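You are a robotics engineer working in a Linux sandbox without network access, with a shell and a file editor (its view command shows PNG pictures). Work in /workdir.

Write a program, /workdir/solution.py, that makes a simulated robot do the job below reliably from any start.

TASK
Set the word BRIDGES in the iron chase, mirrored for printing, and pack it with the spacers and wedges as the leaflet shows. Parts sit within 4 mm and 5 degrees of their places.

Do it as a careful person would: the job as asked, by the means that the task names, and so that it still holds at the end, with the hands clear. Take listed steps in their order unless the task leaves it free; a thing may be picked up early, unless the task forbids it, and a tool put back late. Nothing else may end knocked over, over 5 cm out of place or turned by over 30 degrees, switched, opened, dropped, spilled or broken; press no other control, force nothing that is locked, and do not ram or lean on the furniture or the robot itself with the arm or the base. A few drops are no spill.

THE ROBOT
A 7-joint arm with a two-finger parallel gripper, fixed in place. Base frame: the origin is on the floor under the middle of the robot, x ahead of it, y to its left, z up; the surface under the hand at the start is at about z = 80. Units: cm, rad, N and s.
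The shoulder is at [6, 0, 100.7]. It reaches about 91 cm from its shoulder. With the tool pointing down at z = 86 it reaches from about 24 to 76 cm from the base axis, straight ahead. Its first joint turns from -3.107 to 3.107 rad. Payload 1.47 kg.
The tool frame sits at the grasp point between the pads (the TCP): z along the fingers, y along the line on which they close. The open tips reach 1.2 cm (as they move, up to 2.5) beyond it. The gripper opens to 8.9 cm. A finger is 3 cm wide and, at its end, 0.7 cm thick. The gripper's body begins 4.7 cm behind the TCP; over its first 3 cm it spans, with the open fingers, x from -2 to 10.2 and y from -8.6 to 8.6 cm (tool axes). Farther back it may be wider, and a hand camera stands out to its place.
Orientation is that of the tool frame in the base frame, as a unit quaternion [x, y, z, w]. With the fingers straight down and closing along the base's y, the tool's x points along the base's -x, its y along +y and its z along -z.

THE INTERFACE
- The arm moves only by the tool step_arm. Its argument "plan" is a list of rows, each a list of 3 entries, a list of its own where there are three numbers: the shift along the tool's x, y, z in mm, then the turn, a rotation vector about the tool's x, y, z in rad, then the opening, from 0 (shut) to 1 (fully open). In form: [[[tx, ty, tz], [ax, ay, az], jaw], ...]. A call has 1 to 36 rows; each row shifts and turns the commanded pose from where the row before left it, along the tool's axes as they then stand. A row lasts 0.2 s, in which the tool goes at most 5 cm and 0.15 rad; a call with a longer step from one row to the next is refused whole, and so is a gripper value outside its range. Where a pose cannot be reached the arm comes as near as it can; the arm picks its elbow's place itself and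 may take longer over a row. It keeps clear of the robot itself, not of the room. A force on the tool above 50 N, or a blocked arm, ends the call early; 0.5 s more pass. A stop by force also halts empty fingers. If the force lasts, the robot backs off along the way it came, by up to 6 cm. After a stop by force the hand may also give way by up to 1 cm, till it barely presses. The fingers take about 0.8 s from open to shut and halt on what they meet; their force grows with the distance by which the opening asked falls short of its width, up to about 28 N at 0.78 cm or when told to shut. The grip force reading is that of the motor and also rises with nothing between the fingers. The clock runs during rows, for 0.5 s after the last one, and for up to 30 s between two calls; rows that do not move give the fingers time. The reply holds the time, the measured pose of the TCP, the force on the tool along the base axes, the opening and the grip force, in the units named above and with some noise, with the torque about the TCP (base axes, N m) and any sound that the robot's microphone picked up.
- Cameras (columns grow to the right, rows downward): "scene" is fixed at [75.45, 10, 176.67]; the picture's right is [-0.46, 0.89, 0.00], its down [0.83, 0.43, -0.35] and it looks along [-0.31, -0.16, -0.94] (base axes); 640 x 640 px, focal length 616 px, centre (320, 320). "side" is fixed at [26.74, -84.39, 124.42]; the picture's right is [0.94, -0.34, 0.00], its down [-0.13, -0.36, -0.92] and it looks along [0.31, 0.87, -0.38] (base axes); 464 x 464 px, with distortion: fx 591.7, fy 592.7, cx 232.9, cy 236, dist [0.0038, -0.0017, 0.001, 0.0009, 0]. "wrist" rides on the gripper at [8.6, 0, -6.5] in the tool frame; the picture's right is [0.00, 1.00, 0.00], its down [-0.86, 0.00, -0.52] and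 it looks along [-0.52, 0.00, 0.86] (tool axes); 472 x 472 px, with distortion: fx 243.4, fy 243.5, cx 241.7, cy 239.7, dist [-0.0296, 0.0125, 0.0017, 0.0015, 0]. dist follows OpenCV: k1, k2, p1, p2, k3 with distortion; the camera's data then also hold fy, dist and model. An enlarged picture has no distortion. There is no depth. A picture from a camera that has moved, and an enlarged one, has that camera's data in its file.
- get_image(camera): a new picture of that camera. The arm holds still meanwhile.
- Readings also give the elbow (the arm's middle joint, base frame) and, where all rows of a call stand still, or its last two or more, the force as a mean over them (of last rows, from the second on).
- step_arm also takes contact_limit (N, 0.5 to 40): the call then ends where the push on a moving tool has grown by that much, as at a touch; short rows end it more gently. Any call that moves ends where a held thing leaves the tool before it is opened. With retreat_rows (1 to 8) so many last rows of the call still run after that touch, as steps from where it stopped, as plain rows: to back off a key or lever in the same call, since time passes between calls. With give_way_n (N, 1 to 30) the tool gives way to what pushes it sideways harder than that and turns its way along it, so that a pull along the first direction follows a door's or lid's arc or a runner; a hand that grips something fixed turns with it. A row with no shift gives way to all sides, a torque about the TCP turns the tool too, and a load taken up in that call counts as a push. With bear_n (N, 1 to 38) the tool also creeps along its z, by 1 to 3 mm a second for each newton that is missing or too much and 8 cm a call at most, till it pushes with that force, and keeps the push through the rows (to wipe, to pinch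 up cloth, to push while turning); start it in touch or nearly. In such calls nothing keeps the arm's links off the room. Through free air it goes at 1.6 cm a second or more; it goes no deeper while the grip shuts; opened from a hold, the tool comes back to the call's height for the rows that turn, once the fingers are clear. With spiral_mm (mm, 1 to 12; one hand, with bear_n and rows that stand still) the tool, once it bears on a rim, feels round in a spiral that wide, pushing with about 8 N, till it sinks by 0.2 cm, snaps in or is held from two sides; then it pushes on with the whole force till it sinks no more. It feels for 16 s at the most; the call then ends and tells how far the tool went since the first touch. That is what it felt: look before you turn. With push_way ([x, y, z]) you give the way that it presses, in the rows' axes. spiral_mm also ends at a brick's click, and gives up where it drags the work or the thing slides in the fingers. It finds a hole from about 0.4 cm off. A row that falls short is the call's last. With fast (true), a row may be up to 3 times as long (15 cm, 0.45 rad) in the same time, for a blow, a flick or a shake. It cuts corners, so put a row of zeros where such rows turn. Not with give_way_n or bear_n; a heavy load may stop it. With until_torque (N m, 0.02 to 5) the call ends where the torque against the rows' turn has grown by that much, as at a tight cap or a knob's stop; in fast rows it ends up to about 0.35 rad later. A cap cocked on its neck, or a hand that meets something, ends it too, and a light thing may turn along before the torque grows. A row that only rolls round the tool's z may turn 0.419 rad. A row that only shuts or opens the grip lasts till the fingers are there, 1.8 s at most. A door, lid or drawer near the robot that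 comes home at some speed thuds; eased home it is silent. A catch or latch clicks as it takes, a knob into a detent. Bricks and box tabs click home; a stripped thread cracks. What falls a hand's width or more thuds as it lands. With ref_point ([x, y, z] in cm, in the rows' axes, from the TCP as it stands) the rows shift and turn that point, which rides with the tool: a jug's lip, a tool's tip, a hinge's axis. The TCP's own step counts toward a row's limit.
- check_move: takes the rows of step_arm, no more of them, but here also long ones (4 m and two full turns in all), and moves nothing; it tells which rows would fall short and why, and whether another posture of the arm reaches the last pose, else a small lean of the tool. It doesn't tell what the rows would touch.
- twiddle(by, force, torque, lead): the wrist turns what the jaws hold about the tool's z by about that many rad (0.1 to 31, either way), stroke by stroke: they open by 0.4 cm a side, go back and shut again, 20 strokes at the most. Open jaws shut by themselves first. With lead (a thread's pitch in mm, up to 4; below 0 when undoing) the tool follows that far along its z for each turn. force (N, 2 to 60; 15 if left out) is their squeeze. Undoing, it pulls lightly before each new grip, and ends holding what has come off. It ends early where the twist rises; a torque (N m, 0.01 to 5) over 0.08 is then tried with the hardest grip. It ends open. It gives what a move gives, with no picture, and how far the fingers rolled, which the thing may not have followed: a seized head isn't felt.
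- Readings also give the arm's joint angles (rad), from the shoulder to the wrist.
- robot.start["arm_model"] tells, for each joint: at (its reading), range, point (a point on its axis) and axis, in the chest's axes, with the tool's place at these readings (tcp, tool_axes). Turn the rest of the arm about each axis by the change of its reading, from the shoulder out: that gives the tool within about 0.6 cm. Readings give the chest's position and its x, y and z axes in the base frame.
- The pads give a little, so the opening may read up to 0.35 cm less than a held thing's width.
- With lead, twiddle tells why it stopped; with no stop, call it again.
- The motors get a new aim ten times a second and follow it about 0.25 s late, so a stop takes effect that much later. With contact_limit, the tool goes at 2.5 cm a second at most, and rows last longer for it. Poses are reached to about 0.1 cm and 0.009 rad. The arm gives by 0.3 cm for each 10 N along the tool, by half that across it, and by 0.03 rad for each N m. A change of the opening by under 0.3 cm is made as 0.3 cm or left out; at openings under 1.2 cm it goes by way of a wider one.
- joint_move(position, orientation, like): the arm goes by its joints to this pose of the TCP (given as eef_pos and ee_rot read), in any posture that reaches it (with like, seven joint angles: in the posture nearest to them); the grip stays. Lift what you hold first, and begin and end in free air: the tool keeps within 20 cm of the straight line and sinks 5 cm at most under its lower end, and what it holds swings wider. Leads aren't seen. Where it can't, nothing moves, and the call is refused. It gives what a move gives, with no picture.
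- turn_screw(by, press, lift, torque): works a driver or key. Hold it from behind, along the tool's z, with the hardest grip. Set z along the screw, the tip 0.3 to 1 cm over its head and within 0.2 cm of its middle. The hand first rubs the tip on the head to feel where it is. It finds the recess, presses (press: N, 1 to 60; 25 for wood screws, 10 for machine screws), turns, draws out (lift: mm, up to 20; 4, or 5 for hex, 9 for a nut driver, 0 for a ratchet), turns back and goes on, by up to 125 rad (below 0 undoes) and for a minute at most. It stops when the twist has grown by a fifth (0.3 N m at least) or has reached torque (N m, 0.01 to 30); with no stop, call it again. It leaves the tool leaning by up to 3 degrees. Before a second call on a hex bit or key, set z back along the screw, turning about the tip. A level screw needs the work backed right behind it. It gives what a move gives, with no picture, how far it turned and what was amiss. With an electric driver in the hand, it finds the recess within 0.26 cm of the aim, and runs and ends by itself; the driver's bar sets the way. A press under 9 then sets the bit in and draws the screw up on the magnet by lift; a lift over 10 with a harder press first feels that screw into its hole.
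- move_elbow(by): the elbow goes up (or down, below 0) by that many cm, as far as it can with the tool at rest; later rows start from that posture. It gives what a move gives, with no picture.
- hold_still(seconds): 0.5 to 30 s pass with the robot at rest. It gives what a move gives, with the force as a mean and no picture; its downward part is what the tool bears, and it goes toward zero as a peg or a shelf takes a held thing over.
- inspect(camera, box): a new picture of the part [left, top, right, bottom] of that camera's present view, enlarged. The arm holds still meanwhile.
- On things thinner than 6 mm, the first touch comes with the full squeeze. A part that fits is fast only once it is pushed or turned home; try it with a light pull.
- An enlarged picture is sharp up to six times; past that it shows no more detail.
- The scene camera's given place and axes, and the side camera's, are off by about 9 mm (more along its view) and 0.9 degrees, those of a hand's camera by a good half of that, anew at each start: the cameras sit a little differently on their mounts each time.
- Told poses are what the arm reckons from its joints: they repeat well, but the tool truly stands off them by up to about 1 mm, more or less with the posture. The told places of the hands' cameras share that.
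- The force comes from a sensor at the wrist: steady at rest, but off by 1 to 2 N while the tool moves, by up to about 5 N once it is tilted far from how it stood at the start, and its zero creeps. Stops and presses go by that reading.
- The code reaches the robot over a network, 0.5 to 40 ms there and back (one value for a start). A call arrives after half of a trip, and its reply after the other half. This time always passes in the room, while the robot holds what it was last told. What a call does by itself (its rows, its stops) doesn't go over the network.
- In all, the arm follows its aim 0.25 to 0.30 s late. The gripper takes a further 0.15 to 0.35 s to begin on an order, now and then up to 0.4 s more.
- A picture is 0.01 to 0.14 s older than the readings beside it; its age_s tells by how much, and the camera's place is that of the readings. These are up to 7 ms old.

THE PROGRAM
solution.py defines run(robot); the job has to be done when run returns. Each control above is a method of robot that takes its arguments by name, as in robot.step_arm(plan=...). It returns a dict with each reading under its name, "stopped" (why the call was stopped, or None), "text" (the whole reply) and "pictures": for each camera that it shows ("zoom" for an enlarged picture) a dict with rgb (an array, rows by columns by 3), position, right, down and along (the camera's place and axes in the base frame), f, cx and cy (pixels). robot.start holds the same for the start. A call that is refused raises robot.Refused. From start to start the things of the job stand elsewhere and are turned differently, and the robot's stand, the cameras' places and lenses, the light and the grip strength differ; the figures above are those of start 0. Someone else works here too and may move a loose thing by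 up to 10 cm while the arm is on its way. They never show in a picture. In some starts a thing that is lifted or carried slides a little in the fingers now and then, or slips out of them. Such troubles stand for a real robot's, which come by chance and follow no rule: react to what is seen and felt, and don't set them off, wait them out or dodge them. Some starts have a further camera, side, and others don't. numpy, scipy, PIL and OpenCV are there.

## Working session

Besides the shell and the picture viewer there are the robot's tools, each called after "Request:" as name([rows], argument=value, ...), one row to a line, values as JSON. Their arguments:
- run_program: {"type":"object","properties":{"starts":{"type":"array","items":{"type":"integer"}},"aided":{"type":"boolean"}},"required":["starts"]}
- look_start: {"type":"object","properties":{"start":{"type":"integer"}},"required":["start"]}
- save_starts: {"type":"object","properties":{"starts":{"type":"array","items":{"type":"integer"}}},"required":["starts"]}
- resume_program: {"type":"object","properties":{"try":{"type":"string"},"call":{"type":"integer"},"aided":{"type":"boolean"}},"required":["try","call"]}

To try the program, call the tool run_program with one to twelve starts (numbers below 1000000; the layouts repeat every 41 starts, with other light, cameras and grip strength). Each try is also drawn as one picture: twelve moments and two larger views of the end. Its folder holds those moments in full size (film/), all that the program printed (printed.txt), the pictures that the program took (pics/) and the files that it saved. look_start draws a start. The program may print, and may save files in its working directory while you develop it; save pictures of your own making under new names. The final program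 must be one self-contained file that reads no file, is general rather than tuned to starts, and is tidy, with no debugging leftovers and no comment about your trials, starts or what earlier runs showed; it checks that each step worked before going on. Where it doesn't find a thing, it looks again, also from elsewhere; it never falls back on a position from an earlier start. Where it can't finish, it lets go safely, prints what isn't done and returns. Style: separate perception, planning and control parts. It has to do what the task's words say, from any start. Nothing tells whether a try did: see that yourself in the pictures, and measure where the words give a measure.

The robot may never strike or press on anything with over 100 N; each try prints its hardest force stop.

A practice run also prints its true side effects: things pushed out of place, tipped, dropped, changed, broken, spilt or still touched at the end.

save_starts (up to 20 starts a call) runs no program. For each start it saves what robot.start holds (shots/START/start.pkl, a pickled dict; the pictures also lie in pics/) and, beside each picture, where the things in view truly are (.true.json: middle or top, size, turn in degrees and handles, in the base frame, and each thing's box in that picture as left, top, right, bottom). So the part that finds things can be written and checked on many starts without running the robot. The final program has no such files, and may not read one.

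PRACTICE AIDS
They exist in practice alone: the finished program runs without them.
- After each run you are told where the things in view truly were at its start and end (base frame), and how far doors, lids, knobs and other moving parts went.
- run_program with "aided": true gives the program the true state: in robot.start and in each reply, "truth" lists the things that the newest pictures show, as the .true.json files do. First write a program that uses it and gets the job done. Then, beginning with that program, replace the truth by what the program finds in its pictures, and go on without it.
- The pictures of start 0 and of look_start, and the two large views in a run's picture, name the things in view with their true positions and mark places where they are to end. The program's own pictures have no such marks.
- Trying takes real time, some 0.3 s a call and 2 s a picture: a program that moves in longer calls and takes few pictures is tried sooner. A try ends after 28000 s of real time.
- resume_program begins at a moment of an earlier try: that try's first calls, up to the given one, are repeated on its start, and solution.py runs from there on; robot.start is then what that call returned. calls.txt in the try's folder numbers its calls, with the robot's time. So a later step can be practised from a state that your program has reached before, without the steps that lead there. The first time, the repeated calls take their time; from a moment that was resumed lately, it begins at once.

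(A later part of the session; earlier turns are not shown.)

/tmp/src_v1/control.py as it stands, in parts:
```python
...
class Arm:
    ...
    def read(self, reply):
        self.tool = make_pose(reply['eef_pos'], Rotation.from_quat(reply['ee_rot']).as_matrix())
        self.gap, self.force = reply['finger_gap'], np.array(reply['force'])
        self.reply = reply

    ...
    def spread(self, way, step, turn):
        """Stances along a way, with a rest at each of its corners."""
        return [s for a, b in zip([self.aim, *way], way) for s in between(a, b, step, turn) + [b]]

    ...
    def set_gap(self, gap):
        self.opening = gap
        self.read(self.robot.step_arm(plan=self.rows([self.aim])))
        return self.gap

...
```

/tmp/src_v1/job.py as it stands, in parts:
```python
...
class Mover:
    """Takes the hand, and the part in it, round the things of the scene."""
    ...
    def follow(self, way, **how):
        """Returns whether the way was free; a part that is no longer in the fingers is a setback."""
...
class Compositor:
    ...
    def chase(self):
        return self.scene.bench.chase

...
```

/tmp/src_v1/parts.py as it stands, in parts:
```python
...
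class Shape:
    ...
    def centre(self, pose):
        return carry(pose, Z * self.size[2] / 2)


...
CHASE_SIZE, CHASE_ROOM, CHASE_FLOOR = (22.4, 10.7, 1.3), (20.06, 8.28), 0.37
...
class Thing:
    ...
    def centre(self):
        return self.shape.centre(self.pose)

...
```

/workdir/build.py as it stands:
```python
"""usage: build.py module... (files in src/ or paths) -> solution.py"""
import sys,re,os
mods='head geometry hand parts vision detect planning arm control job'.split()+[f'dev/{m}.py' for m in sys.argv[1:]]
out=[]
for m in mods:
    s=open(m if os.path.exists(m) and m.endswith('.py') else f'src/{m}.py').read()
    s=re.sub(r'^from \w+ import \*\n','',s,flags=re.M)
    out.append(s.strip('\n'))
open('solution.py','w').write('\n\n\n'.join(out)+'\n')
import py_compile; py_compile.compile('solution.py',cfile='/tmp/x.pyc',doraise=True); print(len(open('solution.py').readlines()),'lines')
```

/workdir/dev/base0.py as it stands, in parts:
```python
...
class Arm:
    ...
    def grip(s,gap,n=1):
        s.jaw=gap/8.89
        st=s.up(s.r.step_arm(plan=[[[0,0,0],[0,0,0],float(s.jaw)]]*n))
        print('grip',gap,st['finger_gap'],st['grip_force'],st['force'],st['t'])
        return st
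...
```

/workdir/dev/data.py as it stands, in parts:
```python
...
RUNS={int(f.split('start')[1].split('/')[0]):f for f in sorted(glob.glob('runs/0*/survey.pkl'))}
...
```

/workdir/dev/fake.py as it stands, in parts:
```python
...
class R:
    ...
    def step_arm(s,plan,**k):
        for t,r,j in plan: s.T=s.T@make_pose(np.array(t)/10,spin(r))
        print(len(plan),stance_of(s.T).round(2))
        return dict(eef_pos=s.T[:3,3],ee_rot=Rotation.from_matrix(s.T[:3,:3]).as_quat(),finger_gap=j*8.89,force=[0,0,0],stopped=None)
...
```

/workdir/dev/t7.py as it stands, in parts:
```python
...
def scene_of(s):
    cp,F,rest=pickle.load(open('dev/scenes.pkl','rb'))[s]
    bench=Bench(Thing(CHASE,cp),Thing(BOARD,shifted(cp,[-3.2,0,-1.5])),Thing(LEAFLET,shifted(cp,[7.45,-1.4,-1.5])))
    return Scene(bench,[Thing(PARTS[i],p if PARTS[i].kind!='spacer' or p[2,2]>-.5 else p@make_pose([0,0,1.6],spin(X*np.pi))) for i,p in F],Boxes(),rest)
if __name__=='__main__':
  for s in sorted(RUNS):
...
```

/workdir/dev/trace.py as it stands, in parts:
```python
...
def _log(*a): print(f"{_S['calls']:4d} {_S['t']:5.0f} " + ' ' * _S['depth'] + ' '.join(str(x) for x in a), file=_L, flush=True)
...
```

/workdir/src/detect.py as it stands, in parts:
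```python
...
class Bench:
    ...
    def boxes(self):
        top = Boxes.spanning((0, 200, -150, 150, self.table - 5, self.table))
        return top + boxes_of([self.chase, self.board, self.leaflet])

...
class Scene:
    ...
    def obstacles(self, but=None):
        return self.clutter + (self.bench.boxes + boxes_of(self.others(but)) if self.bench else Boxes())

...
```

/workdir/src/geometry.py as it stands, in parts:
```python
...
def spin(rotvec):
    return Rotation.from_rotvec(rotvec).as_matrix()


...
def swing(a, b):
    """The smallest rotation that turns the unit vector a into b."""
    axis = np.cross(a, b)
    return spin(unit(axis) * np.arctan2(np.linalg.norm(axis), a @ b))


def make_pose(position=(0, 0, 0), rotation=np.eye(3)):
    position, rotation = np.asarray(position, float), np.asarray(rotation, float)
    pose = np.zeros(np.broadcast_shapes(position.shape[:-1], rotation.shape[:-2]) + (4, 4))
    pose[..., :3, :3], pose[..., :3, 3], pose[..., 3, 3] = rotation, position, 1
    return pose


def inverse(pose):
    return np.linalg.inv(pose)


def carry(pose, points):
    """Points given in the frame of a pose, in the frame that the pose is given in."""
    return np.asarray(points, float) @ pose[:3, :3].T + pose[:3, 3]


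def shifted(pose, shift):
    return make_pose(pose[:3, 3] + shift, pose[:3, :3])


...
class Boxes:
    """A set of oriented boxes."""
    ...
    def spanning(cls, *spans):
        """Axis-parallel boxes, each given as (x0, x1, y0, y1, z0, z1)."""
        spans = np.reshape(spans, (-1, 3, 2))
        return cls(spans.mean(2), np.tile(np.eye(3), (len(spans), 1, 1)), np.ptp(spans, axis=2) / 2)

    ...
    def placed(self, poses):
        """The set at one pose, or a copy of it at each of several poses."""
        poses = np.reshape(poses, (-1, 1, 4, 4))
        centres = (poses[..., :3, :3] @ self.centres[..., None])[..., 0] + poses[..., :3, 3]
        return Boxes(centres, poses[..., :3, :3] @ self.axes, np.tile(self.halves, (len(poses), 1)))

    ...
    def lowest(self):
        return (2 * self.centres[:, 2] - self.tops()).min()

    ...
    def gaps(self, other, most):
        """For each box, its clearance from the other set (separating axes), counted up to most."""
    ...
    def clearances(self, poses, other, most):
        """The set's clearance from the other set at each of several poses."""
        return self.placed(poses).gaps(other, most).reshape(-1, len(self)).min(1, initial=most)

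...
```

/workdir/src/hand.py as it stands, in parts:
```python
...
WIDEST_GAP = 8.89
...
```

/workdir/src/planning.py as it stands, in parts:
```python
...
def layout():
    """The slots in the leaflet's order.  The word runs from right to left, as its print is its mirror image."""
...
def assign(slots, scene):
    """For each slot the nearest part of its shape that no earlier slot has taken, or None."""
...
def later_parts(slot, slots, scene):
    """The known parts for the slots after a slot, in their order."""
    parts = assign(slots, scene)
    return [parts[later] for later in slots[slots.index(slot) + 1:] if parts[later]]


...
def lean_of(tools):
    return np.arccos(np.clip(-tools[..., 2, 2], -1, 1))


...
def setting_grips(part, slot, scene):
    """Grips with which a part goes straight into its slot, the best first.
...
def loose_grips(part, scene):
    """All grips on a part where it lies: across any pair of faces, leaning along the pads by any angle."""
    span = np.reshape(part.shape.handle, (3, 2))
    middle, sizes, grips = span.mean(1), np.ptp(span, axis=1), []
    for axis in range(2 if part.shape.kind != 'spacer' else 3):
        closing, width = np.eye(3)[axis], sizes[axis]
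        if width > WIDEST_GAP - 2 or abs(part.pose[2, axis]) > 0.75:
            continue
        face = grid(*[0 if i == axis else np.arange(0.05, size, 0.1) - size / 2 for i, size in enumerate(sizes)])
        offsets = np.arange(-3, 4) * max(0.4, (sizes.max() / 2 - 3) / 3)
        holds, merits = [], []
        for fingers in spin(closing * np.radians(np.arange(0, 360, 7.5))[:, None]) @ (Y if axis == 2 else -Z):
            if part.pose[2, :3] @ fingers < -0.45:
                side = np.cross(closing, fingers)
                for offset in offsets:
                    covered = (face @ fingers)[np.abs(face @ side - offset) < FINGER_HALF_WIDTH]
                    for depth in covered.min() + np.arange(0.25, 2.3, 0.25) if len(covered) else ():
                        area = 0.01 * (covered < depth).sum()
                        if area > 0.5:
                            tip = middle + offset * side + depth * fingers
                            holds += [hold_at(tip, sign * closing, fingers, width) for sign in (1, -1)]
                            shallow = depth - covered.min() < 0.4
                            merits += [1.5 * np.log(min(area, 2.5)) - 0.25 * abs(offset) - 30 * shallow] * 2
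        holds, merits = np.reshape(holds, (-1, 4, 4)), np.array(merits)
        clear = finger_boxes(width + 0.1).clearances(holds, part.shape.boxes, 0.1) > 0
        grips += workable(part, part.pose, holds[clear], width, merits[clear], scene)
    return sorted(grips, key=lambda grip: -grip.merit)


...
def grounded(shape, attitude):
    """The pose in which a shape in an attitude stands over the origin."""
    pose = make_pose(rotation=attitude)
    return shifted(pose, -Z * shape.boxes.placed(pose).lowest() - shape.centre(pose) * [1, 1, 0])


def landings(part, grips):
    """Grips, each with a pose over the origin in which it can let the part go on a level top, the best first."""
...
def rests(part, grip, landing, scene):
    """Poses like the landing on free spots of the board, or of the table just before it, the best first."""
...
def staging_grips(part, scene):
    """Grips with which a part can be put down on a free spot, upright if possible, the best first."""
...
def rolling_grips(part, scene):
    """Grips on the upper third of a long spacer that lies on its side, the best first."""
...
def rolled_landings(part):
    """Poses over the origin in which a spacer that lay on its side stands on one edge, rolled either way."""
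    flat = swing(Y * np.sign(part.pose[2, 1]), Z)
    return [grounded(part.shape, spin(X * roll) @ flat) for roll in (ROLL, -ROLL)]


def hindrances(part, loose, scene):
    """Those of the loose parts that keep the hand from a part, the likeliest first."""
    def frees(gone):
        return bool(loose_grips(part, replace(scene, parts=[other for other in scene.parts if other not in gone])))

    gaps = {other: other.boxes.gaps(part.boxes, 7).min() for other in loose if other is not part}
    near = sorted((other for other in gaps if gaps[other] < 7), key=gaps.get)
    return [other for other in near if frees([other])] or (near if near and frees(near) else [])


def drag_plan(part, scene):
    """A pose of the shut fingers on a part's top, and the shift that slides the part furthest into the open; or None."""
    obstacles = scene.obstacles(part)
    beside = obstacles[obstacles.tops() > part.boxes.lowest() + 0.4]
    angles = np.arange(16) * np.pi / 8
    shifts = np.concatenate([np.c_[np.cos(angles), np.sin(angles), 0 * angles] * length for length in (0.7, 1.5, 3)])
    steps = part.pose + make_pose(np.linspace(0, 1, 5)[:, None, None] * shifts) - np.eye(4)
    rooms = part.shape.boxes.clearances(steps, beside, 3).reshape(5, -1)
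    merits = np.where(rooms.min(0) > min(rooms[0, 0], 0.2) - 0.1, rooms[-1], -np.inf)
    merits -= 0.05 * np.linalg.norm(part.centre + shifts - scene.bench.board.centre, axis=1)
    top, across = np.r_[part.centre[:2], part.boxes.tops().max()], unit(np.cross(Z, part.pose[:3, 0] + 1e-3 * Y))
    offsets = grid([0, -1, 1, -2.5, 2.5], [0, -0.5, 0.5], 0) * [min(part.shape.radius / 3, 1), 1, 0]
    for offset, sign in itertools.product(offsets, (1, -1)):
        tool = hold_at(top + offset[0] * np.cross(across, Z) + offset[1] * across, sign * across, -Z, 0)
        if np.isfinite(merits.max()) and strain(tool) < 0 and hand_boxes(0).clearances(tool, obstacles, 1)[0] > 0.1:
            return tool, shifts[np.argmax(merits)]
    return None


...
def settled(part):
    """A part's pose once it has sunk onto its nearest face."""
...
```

```bash
cd /workdir && cat > dev/t10.py <<'EOF'
"""planner fuzz: a part lies in a random attitude at a random place; how many steps to set it?"""
from t7 import *
import collections
def solve(sc,sl,slots,p):
    log=[]
    for k in range(8):
        if setting_grips(p,sl,sc): return log+['set']
        g=rolling_grips(p,sc)
        if g:
            gg=replace(g[0],opening=g[0].width+.3); r=next((r for l in rolled_landings(p) for r in rests(p,gg,l,sc)),None)
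            if r is not None:
                ax=r[:3,0]; p.pose=make_pose([*p.shape.centre(r)[:2],p.shape.boxes.placed(r).lowest()],np.array([ax,np.cross(Z,ax),Z]).T); log.append('roll'); continue
            log.append('norest')
        def stage(q):
            g=next(staging_grips(q,sc),None)
            if g is None: return None
            r=next(r for _,l in landings(q,[g]) for r in rests(q,g,l,sc)); a=np.degrees(lean_of(q.pose@g.hold)); q.pose=r; lo=q.boxes.lowest(); q.pose=settled(q); q.pose=shifted(q.pose,Z*(lo-q.boxes.lowest()))
            return f'{q.shape.name[-1] if q is not p else ""}move{a:.0f}>{np.degrees(lean_of(r@g.hold)):.0f}'+('S' if g.merit<-15 else '')
        m=stage(p) or next(filter(None,map(stage,hindrances(p,later_parts(sl,slots,sc),sc))),None)
        if m: log.append(m); continue
        d=drag_plan(p,sc)
        if not d: return log+['STUCK']
        p.pose=shifted(p.pose,d[1]); log.append(f'drag{np.linalg.norm(d[1]):.1f}')
    return log+['LOOP']
def case(seed):
    rng=np.random.default_rng(seed); s=rng.choice(sorted(RUNS)); sc=scene_of(s); slots=layout(); k=rng.choice([0,0,1,2,3,4,5,6,7,8,8,9,9,10,10,11,11]); ch=sc.bench.chase.pose
    A=assign(slots,sc)
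    for sl in slots[:k]: A[sl].pose=ch@sl.place
    p=A[slots[k]]; ups=[Z,Y,-Y]+([X,-X] if p.shape.radius<3 and p.shape.kind!='wedge' else [])+([-Z] if p.shape.kind=='letter' else [])
    for t in range(3000):
        up=ups[rng.integers(len(ups))]; yaw=rng.uniform(-np.pi,np.pi) if p.shape.radius<3 else rng.normal()*.12
        att=spin(Z*yaw)@(swing(up,Z) if up[2]>-.5 else spin(X*np.pi)); where=rng.choice(['chase','board','table'],p=[.4,.4,.2]) if t%200==0 else where
        loc={'chase':[rng.uniform(-10,10),rng.uniform(-4,4),CHASE_FLOOR],'board':[rng.uniform(-30,30),rng.uniform(-12,6),0],'table':[rng.uniform(-30,30),rng.uniform(-17,-13),-1.5]}[where]
        pose=ch@make_pose(loc)@grounded(p.shape,att)
        if p.shape.boxes.placed(shifted(pose,.02*Z)).gaps(sc.obstacles(p),1).min()>0 and (where!='board' or abs(carry(inverse(sc.bench.board.pose),p.shape.centre(pose))[1])<9.4): break
    else: return None
    p.pose=pose; t0=time.time(); log=solve(sc,slots[k],slots,p)
    return seed,s,slots[k].name,where,np.round(loc,1).tolist(),up.astype(int).tolist(),round(np.degrees(yaw)),log,round(time.time()-t0)
if __name__=='__main__':
    import multiprocessing as mp
    out=[o for o in mp.Pool(2).map(case,range(int(sys.argv[1]),int(sys.argv[2])),1) if o]
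    print(len(out),collections.Counter(len(o[7]) for o in out),'cpu max',max(o[8] for o in out))
    for o in out:
        if o[7][-1]!='set' or len(o[7])>3: print(*o)
EOF
cd /workdir && time python3 dev/t10.py 0 120 2>&1 | cut -c1-220; python3 dev/t7.py 2>&1 | grep -E 'STUCK|Error'
```

```text
120 Counter({2: 82, 1: 25, 3: 12, 9: 1}) cpu max 17
29 19 far spacer chase [0.0, -3.0, 0.4] [0, 1, 0] 1 ['drag0.7', 'drag0.7', 'drag0.7', 'drag0.7', 'drag0.7', 'drag0.7', 'drag0.7', 'drag0.7', 'LOOP'] 17
   letter R STUCK [74.4  26.22 81.1 ] 4.4 4.1 4.4 4.5 4.6
real	0m37.235s
user	1m5.344s
sys	0m3.978s
```

```bash
cd /workdir && cat > dev/ed.py <<'EOF'
def sub(path, *pairs):
    s=open(path).read()
    for a,b in pairs:
        assert s.count(a)==1,(path,a,s.count(a))
        s=s.replace(a,b)
    open(path,'w').write(s)
def cut(path,start,end,new):
    s=open(path).read(); i=s.index(start); j=s.index(end,i) if end else len(s); open(path,'w').write(s[:i]+new+s[j:])
EOF
python3 - <<'EOF'
import sys; sys.path.insert(0,'dev')
from ed import *
sub('src/planning.py',('''    merits = np.where(rooms.min(0) > min(rooms[0, 0], 0.2) - 0.1, rooms[-1], -np.inf)
''','''    middle = Boxes.spanning(np.clip(part.shape.handle, -2.5, 4))
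    merits = np.where(rooms.min(0) > min(rooms[0, 0], 0.2) - 0.1, middle.clearances(steps[-1], beside, 3), -np.inf)
'''))
EOF
cat > /tmp/a.py <<'EOF'
import sys; sys.path.insert(0,'dev')
from t10 import *
for s in (8,9,10,13,14,19):
    sc=scene_of(s); slots=layout(); o=[]
    for sl in slots:
        p=assign(slots,sc)[sl]; l=solve(sc,sl,slots,p); p.pose=sc.bench.chase.pose@sl.place
        if len(l)>1: o.append((sl.name,l))
    print(s,o)
EOF
python3 /tmp/a.py; python3 dev/t10.py 29 30;  python3 dev/t10.py 120 520 | cut -c1-220
```

```text
8 [('far spacer', ['move15>15', 'set']), ('letter R', ['move24>23', 'set']), ('letter S', ['move16>15', 'move7>65', 'set'])]
9 [('short spacer', ['move57>13', 'set'])]
10 [('letter R', ['move16>15', 'set']), ('letter S', ['move29>55', 'set'])]
13 [('letter D', ['move50>28', 'set'])]
14 [('letter R', ['move7>8', 'set']), ('letter D', ['move19>15', 'set'])]
19 [('letter R', ['move15>15', 'set']), ('letter D', ['move52>28', 'set'])]
1 Counter({3: 1}) cpu max 2
400 Counter({2: 247, 1: 83, 3: 64, 9: 4, 4: 2}) cpu max 21
184 8 far spacer board [0.7, -6.7, 0.0] [0, -1, 0] 1 ['drag0.7', 'drag0.7', 'drag0.7', 'drag0.7', 'drag0.7', 'drag0.7', 'drag0.7', 'drag0.7', 'LOOP'] 18
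213 2 near spacer chase [0.0, -3.0, 0.4] [0, 0, 1] 3 ['STUCK'] 1
232 13 short spacer chase [-5.4, -2.7, 0.4] [0, 0, 1] 18 ['drag3.0', 'drag3.0', 'drag0.7', 'drag0.7', 'drag0.7', 'drag0.7', 'drag0.7', 'drag0.7', 'LOOP'] 21
294 2 short spacer chase [-8.2, -0.8, 0.4] [0, -1, 0] -98 ['drag0.7', 'drag0.7', 'drag0.7', 'drag0.7', 'drag0.7', 'drag0.7', 'drag0.7', 'drag0.7', 'LOOP'] 7
338 10 near spacer board [-0.4, -7.0, 0.0] [0, -1, 0] 2 ['drag0.7', 'move0>0', 'roll', 'set'] 2
345 8 near spacer board [27.1, 3.1, 0.0] [0, -1, 0] -12 ['STUCK'] 0
416 11 far spacer board [2.7, -7.1, 0.0] [0, 1, 0] -4 ['emove3>0', 'move0>0', 'roll', 'set'] 3
489 19 short spacer chase [1.1, -2.6, 0.4] [0, 1, 0] -20 ['drag1.5', 'drag0.7', 'drag0.7', 'drag0.7', 'drag0.7', 'drag0.7', 'drag0.7', 'drag0.7', 'LOOP'] 20
491 8 near spacer chase [-0.0, -2.7, 0.4] [0, 0, 1] 3 ['STUCK'] 2
```

```bash
cd /workdir && python3 - <<'EOF'
import sys; sys.path.insert(0,'dev')
from ed import *
sub('src/planning.py',
('''                        if area > 0.5:''','''                        if area > 0.25:'''),
('''shallow = depth - covered.min() < 0.4''','''scant = area < 0.5 or depth - covered.min() < 0.4'''),('30 * shallow','30 * scant'),
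('''    """Those of the loose parts that keep the hand from a part, the likeliest first."""
    def frees(gone):
        return bool(loose_grips(part, replace(scene, parts=[other for other in scene.parts if other not in gone])))
''','''    """Those of the loose parts that keep the hand from a part, or the part from being slid free; the likeliest first."""
    def frees(gone):
        cleared = replace(scene, parts=[other for other in scene.parts if other not in gone])
        return loose_grips(part, cleared) or (drag_plan(part, cleared) and not drag_plan(part, scene))
'''),
('''    merits = np.where(rooms.min(0) > min(rooms[0, 0], 0.2) - 0.1, middle.clearances(steps[-1], beside, 3), -np.inf)
''','''    gains = middle.clearances(steps[-1], beside, 3) - middle.clearances(part.pose, beside, 3)
    merits = np.where((rooms.min(0) > min(rooms[0, 0], 0.2) - 0.1) & (gains > 0.3), gains, -np.inf)
'''))
EOF
for s in 184 232 294 489; do python3 dev/t10.py $s $((s+1)) | cut -c1-200; done
cat > dev/chaos.py <<'EOF'
from job import *
# practice only: lets parts fall out of the fingers on the way, to exercise the recovery
import zlib
_C = dict(left=4, rng=None, last=None)
_follow = Mover.follow
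def _chaos(s, way, **how):
    if _C['rng'] is None: _C['rng'] = np.random.default_rng(zlib.crc32(s.arm.robot.start['pictures']['wrist']['rgb'].tobytes()))
    rng = _C['rng']
    if s.part and how.get('step') == 3.0 and _C['left'] and rng.random() < {'letter': .17, 'spacer': .4, 'wedge': .45}[s.part.shape.kind] * (.3 if s.part.shape is _C['last'] else 1):
        _C['left'] -= 1; _C['last'] = s.part.shape; arm = s.arm
        st = arm.spread(way, 3.0, .14); n = int(rng.integers(1, len(st) + 1)); st = st[max(0, 0):n][:34]
        rows = arm.rows(st); k = max(len(rows) - 2, 0)
        for r in rows[k:]: r[2] = min((s.grip.width + .8) / WIDEST_GAP, 1)
        arm.read(arm.robot.step_arm(plan=rows + [[[0, 0, 0], [0, 0, 0], rows[-1][2]]] * 2)); arm.aim = st[-1]
        _log('CHAOS drop', s.part.shape.name, arm.aim); print('chaos', s.part.shape.name)
        arm.follow([arm.aim + [0, 0, 2.5, 0, 0, 0]]) if setattr(arm, 'opening', s.grip.width + .8) is None else 0
        arm.set_gap(0)
        return _follow(s, [arm.aim])
    return _follow(s, way, **how)
Mover.follow = _chaos
EOF
python3 build.py chaos trace
```

```text
1 Counter({5: 1}) cpu max 7
184 8 far spacer board [0.7, -6.7, 0.0] [0, -1, 0] 1 ['drag0.7', 'emove1>0', 'drag0.7', 'roll', 'set'] 7
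1 Counter({2: 1}) cpu max 1
1 Counter({3: 1}) cpu max 2
1 Counter({1: 1}) cpu max 3
489 19 short spacer chase [1.1, -2.6, 0.4] [0, 1, 0] -20 ['STUCK'] 3
1913 lines
```

Request:
run_program(starts=[1,3,4,5,8,9], aided=true)

```text
start 1: the program crashed; ended at 0 s after 0 calls; force stops 0; side effects: none; picture: runs/014_start1/film.png
truly, at the start (base frame, cm): long spacer middle [55.6, -17.8, 82.3], turned -90.0 degrees; letter b block middle [43.1, 35.8, 82.7], turned -107.0 degrees; letter r block middle [55.8, 36.3, 82.7], turned -126.0 degrees; letter i block middle [50.3, 23.1, 82.7], turned 47.0 degrees; letter d block middle [38.1, 43.1, 81.2], turned 3.0 degrees; letter g block middle [40.3, 24.5, 82.7], turned 86.0 degrees; letter e block middle [63.8, 31.1, 81.2], turned 3.0 degrees; letter s block middle [60.4, -22.4, 81.2], turned -164.0 degrees; short spacer middle [40.2, -22.7, 82.3], turned -14.0 degrees; long spacer middle [50.9, -17.8, 82.3], turned -90.0 degrees; short wedge middle [42.5, 13.4, 83.4], turned -90.0 degrees; long wedge middle [42.5, 0.9, 83.4], turned -90.0 degrees; booklet middle [55.0, -41.0, 80.3], turned -97.0 degrees; booklet middle [55.0, -41.0, 80.1], turned -86.0 degrees; staple strip middle [71.0, -29.0, 80.3], turned 90.0 degrees; staple strip middle [74.0, -29.0, 80.3], turned 90.0 degrees
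truly, at the end (base frame, cm): long spacer middle [55.6, -17.8, 82.3], turned -90.0 degrees; letter b block middle [43.1, 35.8, 82.7], turned -107.0 degrees; letter r block middle [55.8, 36.3, 82.7], turned -126.0 degrees; letter i block middle [50.3, 23.1, 82.7], turned 47.0 degrees; letter d block middle [38.1, 43.1, 81.2], turned 3.0 degrees; letter g block middle [40.3, 24.5, 82.7], turned 86.0 degrees; letter e block middle [63.8, 31.1, 81.2], turned 3.0 degrees; letter s block middle [60.4, -22.4, 81.2], turned -164.0 degrees; short spacer middle [40.2, -22.7, 82.3], turned -14.0 degrees; long spacer middle [50.9, -17.8, 82.3], turned -90.0 degrees; short wedge middle [42.5, 13.4, 83.4], turned -90.0 degrees; long wedge middle [42.5, 0.9, 83.4], turned -90.0 degrees; booklet middle [55.0, -41.0, 80.3], turned -97.0 degrees; booklet middle [55.0, -41.0, 80.1], turned -86.0 degrees; staple strip middle [71.0, -29.0, 80.3], turned 90.0 degrees; staple strip middle [74.0, -29.0, 80.3], turned 90.0 degrees
Traceback (most recent call last):
  File "solution.py", line 1810, in <module>
    _follow = Mover.follow
              ^^^^^
NameError: name 'Mover' is not defined

start 3: the program crashed; ended at 0 s after 0 calls; force stops 0; side effects: none; picture: runs/014_start3/film.png
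truly, at the start (base frame, cm): long spacer middle [70.6, -37.8, 82.3], turned -90.0 degrees; letter b block middle [57.1, 14.0, 82.7], turned -115.0 degrees; letter r block middle [77.9, 10.6, 81.2], turned -10.0 degrees; letter i block middle [67.1, 5.9, 82.7], turned -25.0 degrees; letter d block middle [62.3, 24.0, 81.3], turned -34.0 degrees; letter g block middle [59.6, 2.9, 82.7], turned -87.0 degrees; letter e block middle [63.0, 17.5, 82.7], turned -179.0 degrees; letter s block middle [62.2, -45.1, 82.7], turned -95.0 degrees; short spacer middle [54.8, -44.1, 82.3], turned 174.0 degrees; long spacer middle [56.4, -34.1, 82.3], turned -173.0 degrees; short wedge middle [57.5, -6.6, 83.4], turned -90.0 degrees; long wedge middle [57.5, -19.1, 83.4], turned -90.0 degrees; typesetting board middle [64.1, -14.1, 80.7], turned -90.0 degrees; iron chase middle [67.3, -14.1, 82.1], turned -90.0 degrees; printing forme leaflet middle [84.4, -15.5, 93.3], turned -90.0 degrees
truly, at the end (base frame, cm): long spacer middle [70.6, -37.8, 82.3], turned -90.0 degrees; letter b block middle [57.1, 14.0, 82.7], turned -115.0 degrees; letter r block middle [77.9, 10.6, 81.2], turned -10.0 degrees; letter i block middle [67.1, 5.9, 82.7], turned -25.0 degrees; letter d block middle [62.3, 24.0, 81.3], turned -34.0 degrees; letter g block middle [59.6, 2.9, 82.7], turned -87.0 degrees; letter e block middle [63.0, 17.5, 82.7], turned -179.0 degrees; letter s block middle [62.2, -45.1, 82.7], turned -95.0 degrees; short spacer middle [54.8, -44.1, 82.3], turned 174.0 degrees; long spacer middle [56.4, -34.1, 82.3], turned -173.0 degrees; short wedge middle [57.5, -6.6, 83.4], turned -90.0 degrees; long wedge middle [57.5, -19.1, 83.4], turned -90.0 degrees; typesetting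 board middle [64.1, -14.1, 80.7], turned -90.0 degrees; iron chase middle [67.3, -14.1, 82.1], turned -90.0 degrees; printing forme leaflet middle [84.4, -15.5, 93.3], turned -90.0 degrees
Traceback (most recent call last):
  File "solution.py", line 1810, in <module>
    _follow = Mover.follow
              ^^^^^
NameError: name 'Mover' is not defined

start 4: the program crashed; ended at 0 s after 0 calls; force stops 0; side effects: none; picture: runs/014_start4/film.png
truly, at the start (base frame, cm): long spacer middle [60.6, -32.8, 82.3], turned -90.0 degrees; letter b block middle [49.6, 14.4, 82.7], turned -86.0 degrees; letter r block middle [60.6, 21.9, 82.7], turned 1.0 degrees; letter i block middle [53.6, 9.8, 82.7], turned 38.0 degrees; letter d block middle [48.0, 27.4, 81.2], turned 89.0 degrees; letter g block middle [49.6, 7.9, 82.7], turned -87.0 degrees; letter e block middle [67.7, 16.1, 81.2], turned 4.0 degrees; letter s block middle [65.4, -38.6, 81.9], turned 98.0 degrees; short spacer middle [48.3, -26.6, 82.3], turned 100.0 degrees; long spacer middle [55.9, -32.8, 82.3], turned -90.0 degrees; short wedge middle [47.5, -1.6, 83.4], turned -90.0 degrees; long wedge middle [47.5, -14.1, 83.4], turned -90.0 degrees; typesetting board middle [54.1, -9.1, 80.7], turned -90.0 degrees; iron chase middle [57.3, -9.1, 82.1], turned -90.0 degrees; printing forme leaflet middle [74.4, -10.5, 93.3], turned -90.0 degrees
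truly, at the end (base frame, cm): long spacer middle [60.6, -32.8, 82.3], turned -90.0 degrees; letter b block middle [49.6, 14.4, 82.7], turned -86.0 degrees; letter r block middle [60.6, 21.9, 82.7], turned 1.0 degrees; letter i block middle [53.6, 9.8, 82.7], turned 38.0 degrees; letter d block middle [48.0, 27.4, 81.2], turned 89.0 degrees; letter g block middle [49.6, 7.9, 82.7], turned -87.0 degrees; letter e block middle [67.7, 16.1, 81.2], turned 4.0 degrees; letter s block middle [65.4, -38.6, 81.9], turned 98.0 degrees; short spacer middle [48.3, -26.6, 82.3], turned 100.0 degrees; long spacer middle [55.9, -32.8, 82.3], turned -90.0 degrees; short wedge middle [47.5, -1.6, 83.4], turned -90.0 degrees; long wedge middle [47.5, -14.1, 83.4], turned -90.0 degrees; typesetting board middle [54.1, -9.1, 80.7], turned -90.0 degrees; iron chase middle [57.3, -9.1, 82.1], turned -90.0 degrees; printing forme leaflet middle [74.4, -10.5, 93.3], turned -90.0 degrees
Traceback (most recent call last):
  File "solution.py", line 1810, in <module>
    _follow = Mover.follow
              ^^^^^
NameError: name 'Mover' is not defined

start 5: the program crashed; ended at 0 s after 0 calls; force stops 0; side effects: none; picture: runs/014_start5/film.png
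truly, at the start (base frame, cm): long spacer middle [60.6, -32.8, 82.3], turned -90.0 degrees; letter b block middle [45.1, 16.3, 82.7], turned 175.0 degrees; letter r block middle [62.2, 23.7, 82.7], turned 57.0 degrees; letter i block middle [56.6, 11.2, 82.7], turned 8.0 degrees; letter d block middle [49.7, 24.0, 82.7], turned 146.0 degrees; letter g block middle [46.9, 10.6, 82.7], turned -134.0 degrees; letter e block middle [58.6, 14.4, 82.7], turned -90.0 degrees; letter s block middle [48.7, -41.5, 82.7], turned -46.0 degrees; short spacer middle [45.8, -31.3, 82.3], turned -166.0 degrees; long spacer middle [55.9, -32.8, 82.3], turned -90.0 degrees; short wedge middle [47.5, -1.6, 83.4], turned -90.0 degrees; long wedge middle [47.5, -14.1, 83.4], turned -90.0 degrees; typesetting board middle [54.1, -9.1, 80.7], turned -90.0 degrees; iron chase middle [57.3, -9.1, 82.1], turned -90.0 degrees; printing forme leaflet middle [74.4, -10.5, 93.3], turned -90.0 degrees
truly, at the end (base frame, cm): long spacer middle [60.6, -32.8, 82.3], turned -90.0 degrees; letter b block middle [45.1, 16.3, 82.7], turned 175.0 degrees; letter r block middle [62.2, 23.7, 82.7], turned 57.0 degrees; letter i block middle [56.6, 11.2, 82.7], turned 8.0 degrees; letter d block middle [49.7, 24.0, 82.7], turned 146.0 degrees; letter g block middle [46.9, 10.6, 82.7], turned -134.0 degrees; letter e block middle [58.6, 14.4, 82.7], turned -90.0 degrees; letter s block middle [48.7, -41.5, 82.7], turned -46.0 degrees; short spacer middle [45.8, -31.3, 82.3], turned -166.0 degrees; long spacer middle [55.9, -32.8, 82.3], turned -90.0 degrees; short wedge middle [47.5, -1.6, 83.4], turned -90.0 degrees; long wedge middle [47.5, -14.1, 83.4], turned -90.0 degrees; typesetting board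 middle [54.1, -9.1, 80.7], turned -90.0 degrees; iron chase middle [57.3, -9.1, 82.1], turned -90.0 degrees; printing forme leaflet middle [74.4, -10.5, 93.3], turned -90.0 degrees
Traceback (most recent call last):
  File "solution.py", line 1810, in <module>
    _follow = Mover.follow
              ^^^^^
NameError: name 'Mover' is not defined

start 8: the program crashed; ended at 0 s after 0 calls; force stops 0; side effects: none; picture: runs/014_start8/film.png
truly, at the start (base frame, cm): long spacer middle [70.6, -32.8, 82.3], turned -90.0 degrees; letter b block middle [55.8, 13.1, 82.7], turned -27.0 degrees; letter r block middle [78.4, 18.0, 81.2], turned -91.0 degrees; letter i block middle [62.9, 8.8, 82.7], turned -112.0 degrees; letter d block middle [59.6, 28.1, 81.2], turned 90.0 degrees; letter g block middle [60.9, 20.9, 82.7], turned 63.0 degrees; letter e block middle [69.5, 13.2, 82.7], turned -118.0 degrees; letter s block middle [58.3, -46.0, 81.2], turned -102.0 degrees; short spacer middle [57.6, -35.8, 82.3], turned -24.0 degrees; long spacer middle [65.9, -32.8, 82.3], turned -90.0 degrees; short wedge middle [57.5, -1.6, 83.4], turned -90.0 degrees; long wedge middle [57.5, -14.1, 83.4], turned -90.0 degrees; loan card middle [68.0, 30.0, 80.1], turned -180.0 degrees; ink pad middle [72.0, 43.0, 80.8], turned -90.0 degrees; lease middle [45.0, 63.0, 80.0], its own corners [[55.5, 77.9, 80.0], [34.5, 77.9, 80.0], [34.5, 48.2, 80.0], [55.5, 48.2, 80.0]], 100% lying open
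truly, at the end (base frame, cm): long spacer middle [70.6, -32.8, 82.3], turned -90.0 degrees; letter b block middle [55.8, 13.1, 82.7], turned -27.0 degrees; letter r block middle [78.4, 18.0, 81.2], turned -91.0 degrees; letter i block middle [62.9, 8.8, 82.7], turned -112.0 degrees; letter d block middle [59.6, 28.1, 81.2], turned 90.0 degrees; letter g block middle [60.9, 20.9, 82.7], turned 63.0 degrees; letter e block middle [69.5, 13.2, 82.7], turned -118.0 degrees; letter s block middle [58.3, -46.0, 81.2], turned -102.0 degrees; short spacer middle [57.6, -35.8, 82.3], turned -24.0 degrees; long spacer middle [65.9, -32.8, 82.3], turned -90.0 degrees; short wedge middle [57.5, -1.6, 83.4], turned -90.0 degrees; long wedge middle [57.5, -14.1, 83.4], turned -90.0 degrees; loan card middle [68.0, 30.0, 80.1], turned -180.0 degrees; ink pad middle [72.0, 43.0, 80.8], turned -90.0 degrees; lease middle [45.0, 63.0, 80.0], its own corners [[55.5, 77.9, 80.0], [34.5, 77.9, 80.0], [34.5, 48.2, 80.0], [55.5, 48.2, 80.0]], 100% lying open
Traceback (most recent call last):
  File "solution.py", line 1810, in <module>
    _follow = Mover.follow
              ^^^^^
NameError: name 'Mover' is not defined

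start 9: the program crashed; ended at 0 s after 0 calls; force stops 0; side effects: none; picture: runs/014_start9/film.png
truly, at the start (base frame, cm): long spacer middle [65.6, -22.8, 82.3], turned -90.0 degrees; letter b block middle [50.3, 25.9, 82.7], turned 93.0 degrees; letter r block middle [74.4, 26.2, 81.2], turned -67.0 degrees; letter i block middle [63.9, 17.0, 82.7], turned 81.0 degrees; letter d block middle [47.4, 32.4, 81.9], turned 50.0 degrees; letter g block middle [50.9, 21.8, 82.7], turned 106.0 degrees; letter e block middle [56.3, 27.3, 82.7], turned -68.0 degrees; letter s block middle [55.2, -25.6, 82.7], turned 82.0 degrees; short spacer middle [47.7, -33.4, 80.6], turned -95.0 degrees; long spacer middle [60.9, -22.8, 82.3], turned -90.0 degrees; short wedge middle [52.5, 8.4, 83.4], turned -90.0 degrees; long wedge middle [52.5, -4.1, 83.4], turned -90.0 degrees; typesetting board middle [59.1, 0.9, 80.7], turned -90.0 degrees; iron chase middle [62.3, 0.9, 82.1], turned -90.0 degrees
truly, at the end (base frame, cm): long spacer middle [65.6, -22.8, 82.3], turned -90.0 degrees; letter b block middle [50.3, 25.9, 82.7], turned 93.0 degrees; letter r block middle [74.4, 26.2, 81.2], turned -67.0 degrees; letter i block middle [63.9, 17.0, 82.7], turned 81.0 degrees; letter d block middle [47.4, 32.4, 81.9], turned 50.0 degrees; letter g block middle [50.9, 21.8, 82.7], turned 106.0 degrees; letter e block middle [56.3, 27.3, 82.7], turned -68.0 degrees; letter s block middle [55.2, -25.6, 82.7], turned 82.0 degrees; short spacer middle [47.7, -33.4, 80.6], turned -95.0 degrees; long spacer middle [60.9, -22.8, 82.3], turned -90.0 degrees; short wedge middle [52.5, 8.4, 83.4], turned -90.0 degrees; long wedge middle [52.5, -4.1, 83.4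], turned -90.0 degrees; typesetting board middle [59.1, 0.9, 80.7], turned -90.0 degrees; iron chase middle [62.3, 0.9, 82.1], turned -90.0 degrees
Traceback (most recent call last):
  File "solution.py", line 1810, in <module>
    _follow = Mover.follow
              ^^^^^
NameError: name 'Mover' is not defined
```

```bash
cd /workdir && wc -l src/control.py src/arm.py; ls $(ls -dt /tmp/bash_jobs.$UID/* | head -1); cat >> build.py <<'EOF'
import dis,builtins,types,tempfile
os.chdir(tempfile.mkdtemp()); code=compile('\n\n\n'.join(out),'solution.py','exec'); G={'__name__':'solution'}; sys.modules['solution']=types.ModuleType('solution'); exec(code,G)
def names(c):
    yield from (i.argval for i in dis.get_instructions(c) if i.opname=='LOAD_GLOBAL')
    for k in c.co_consts:
        if isinstance(k,types.CodeType): yield from names(k)
print('undefined:',{n for n in names(code) if n not in G and not hasattr(builtins,n)})
EOF
```

```text
  80 src/control.py
  82 src/arm.py
 162 total
pid
stderr
stdout
waiter
```

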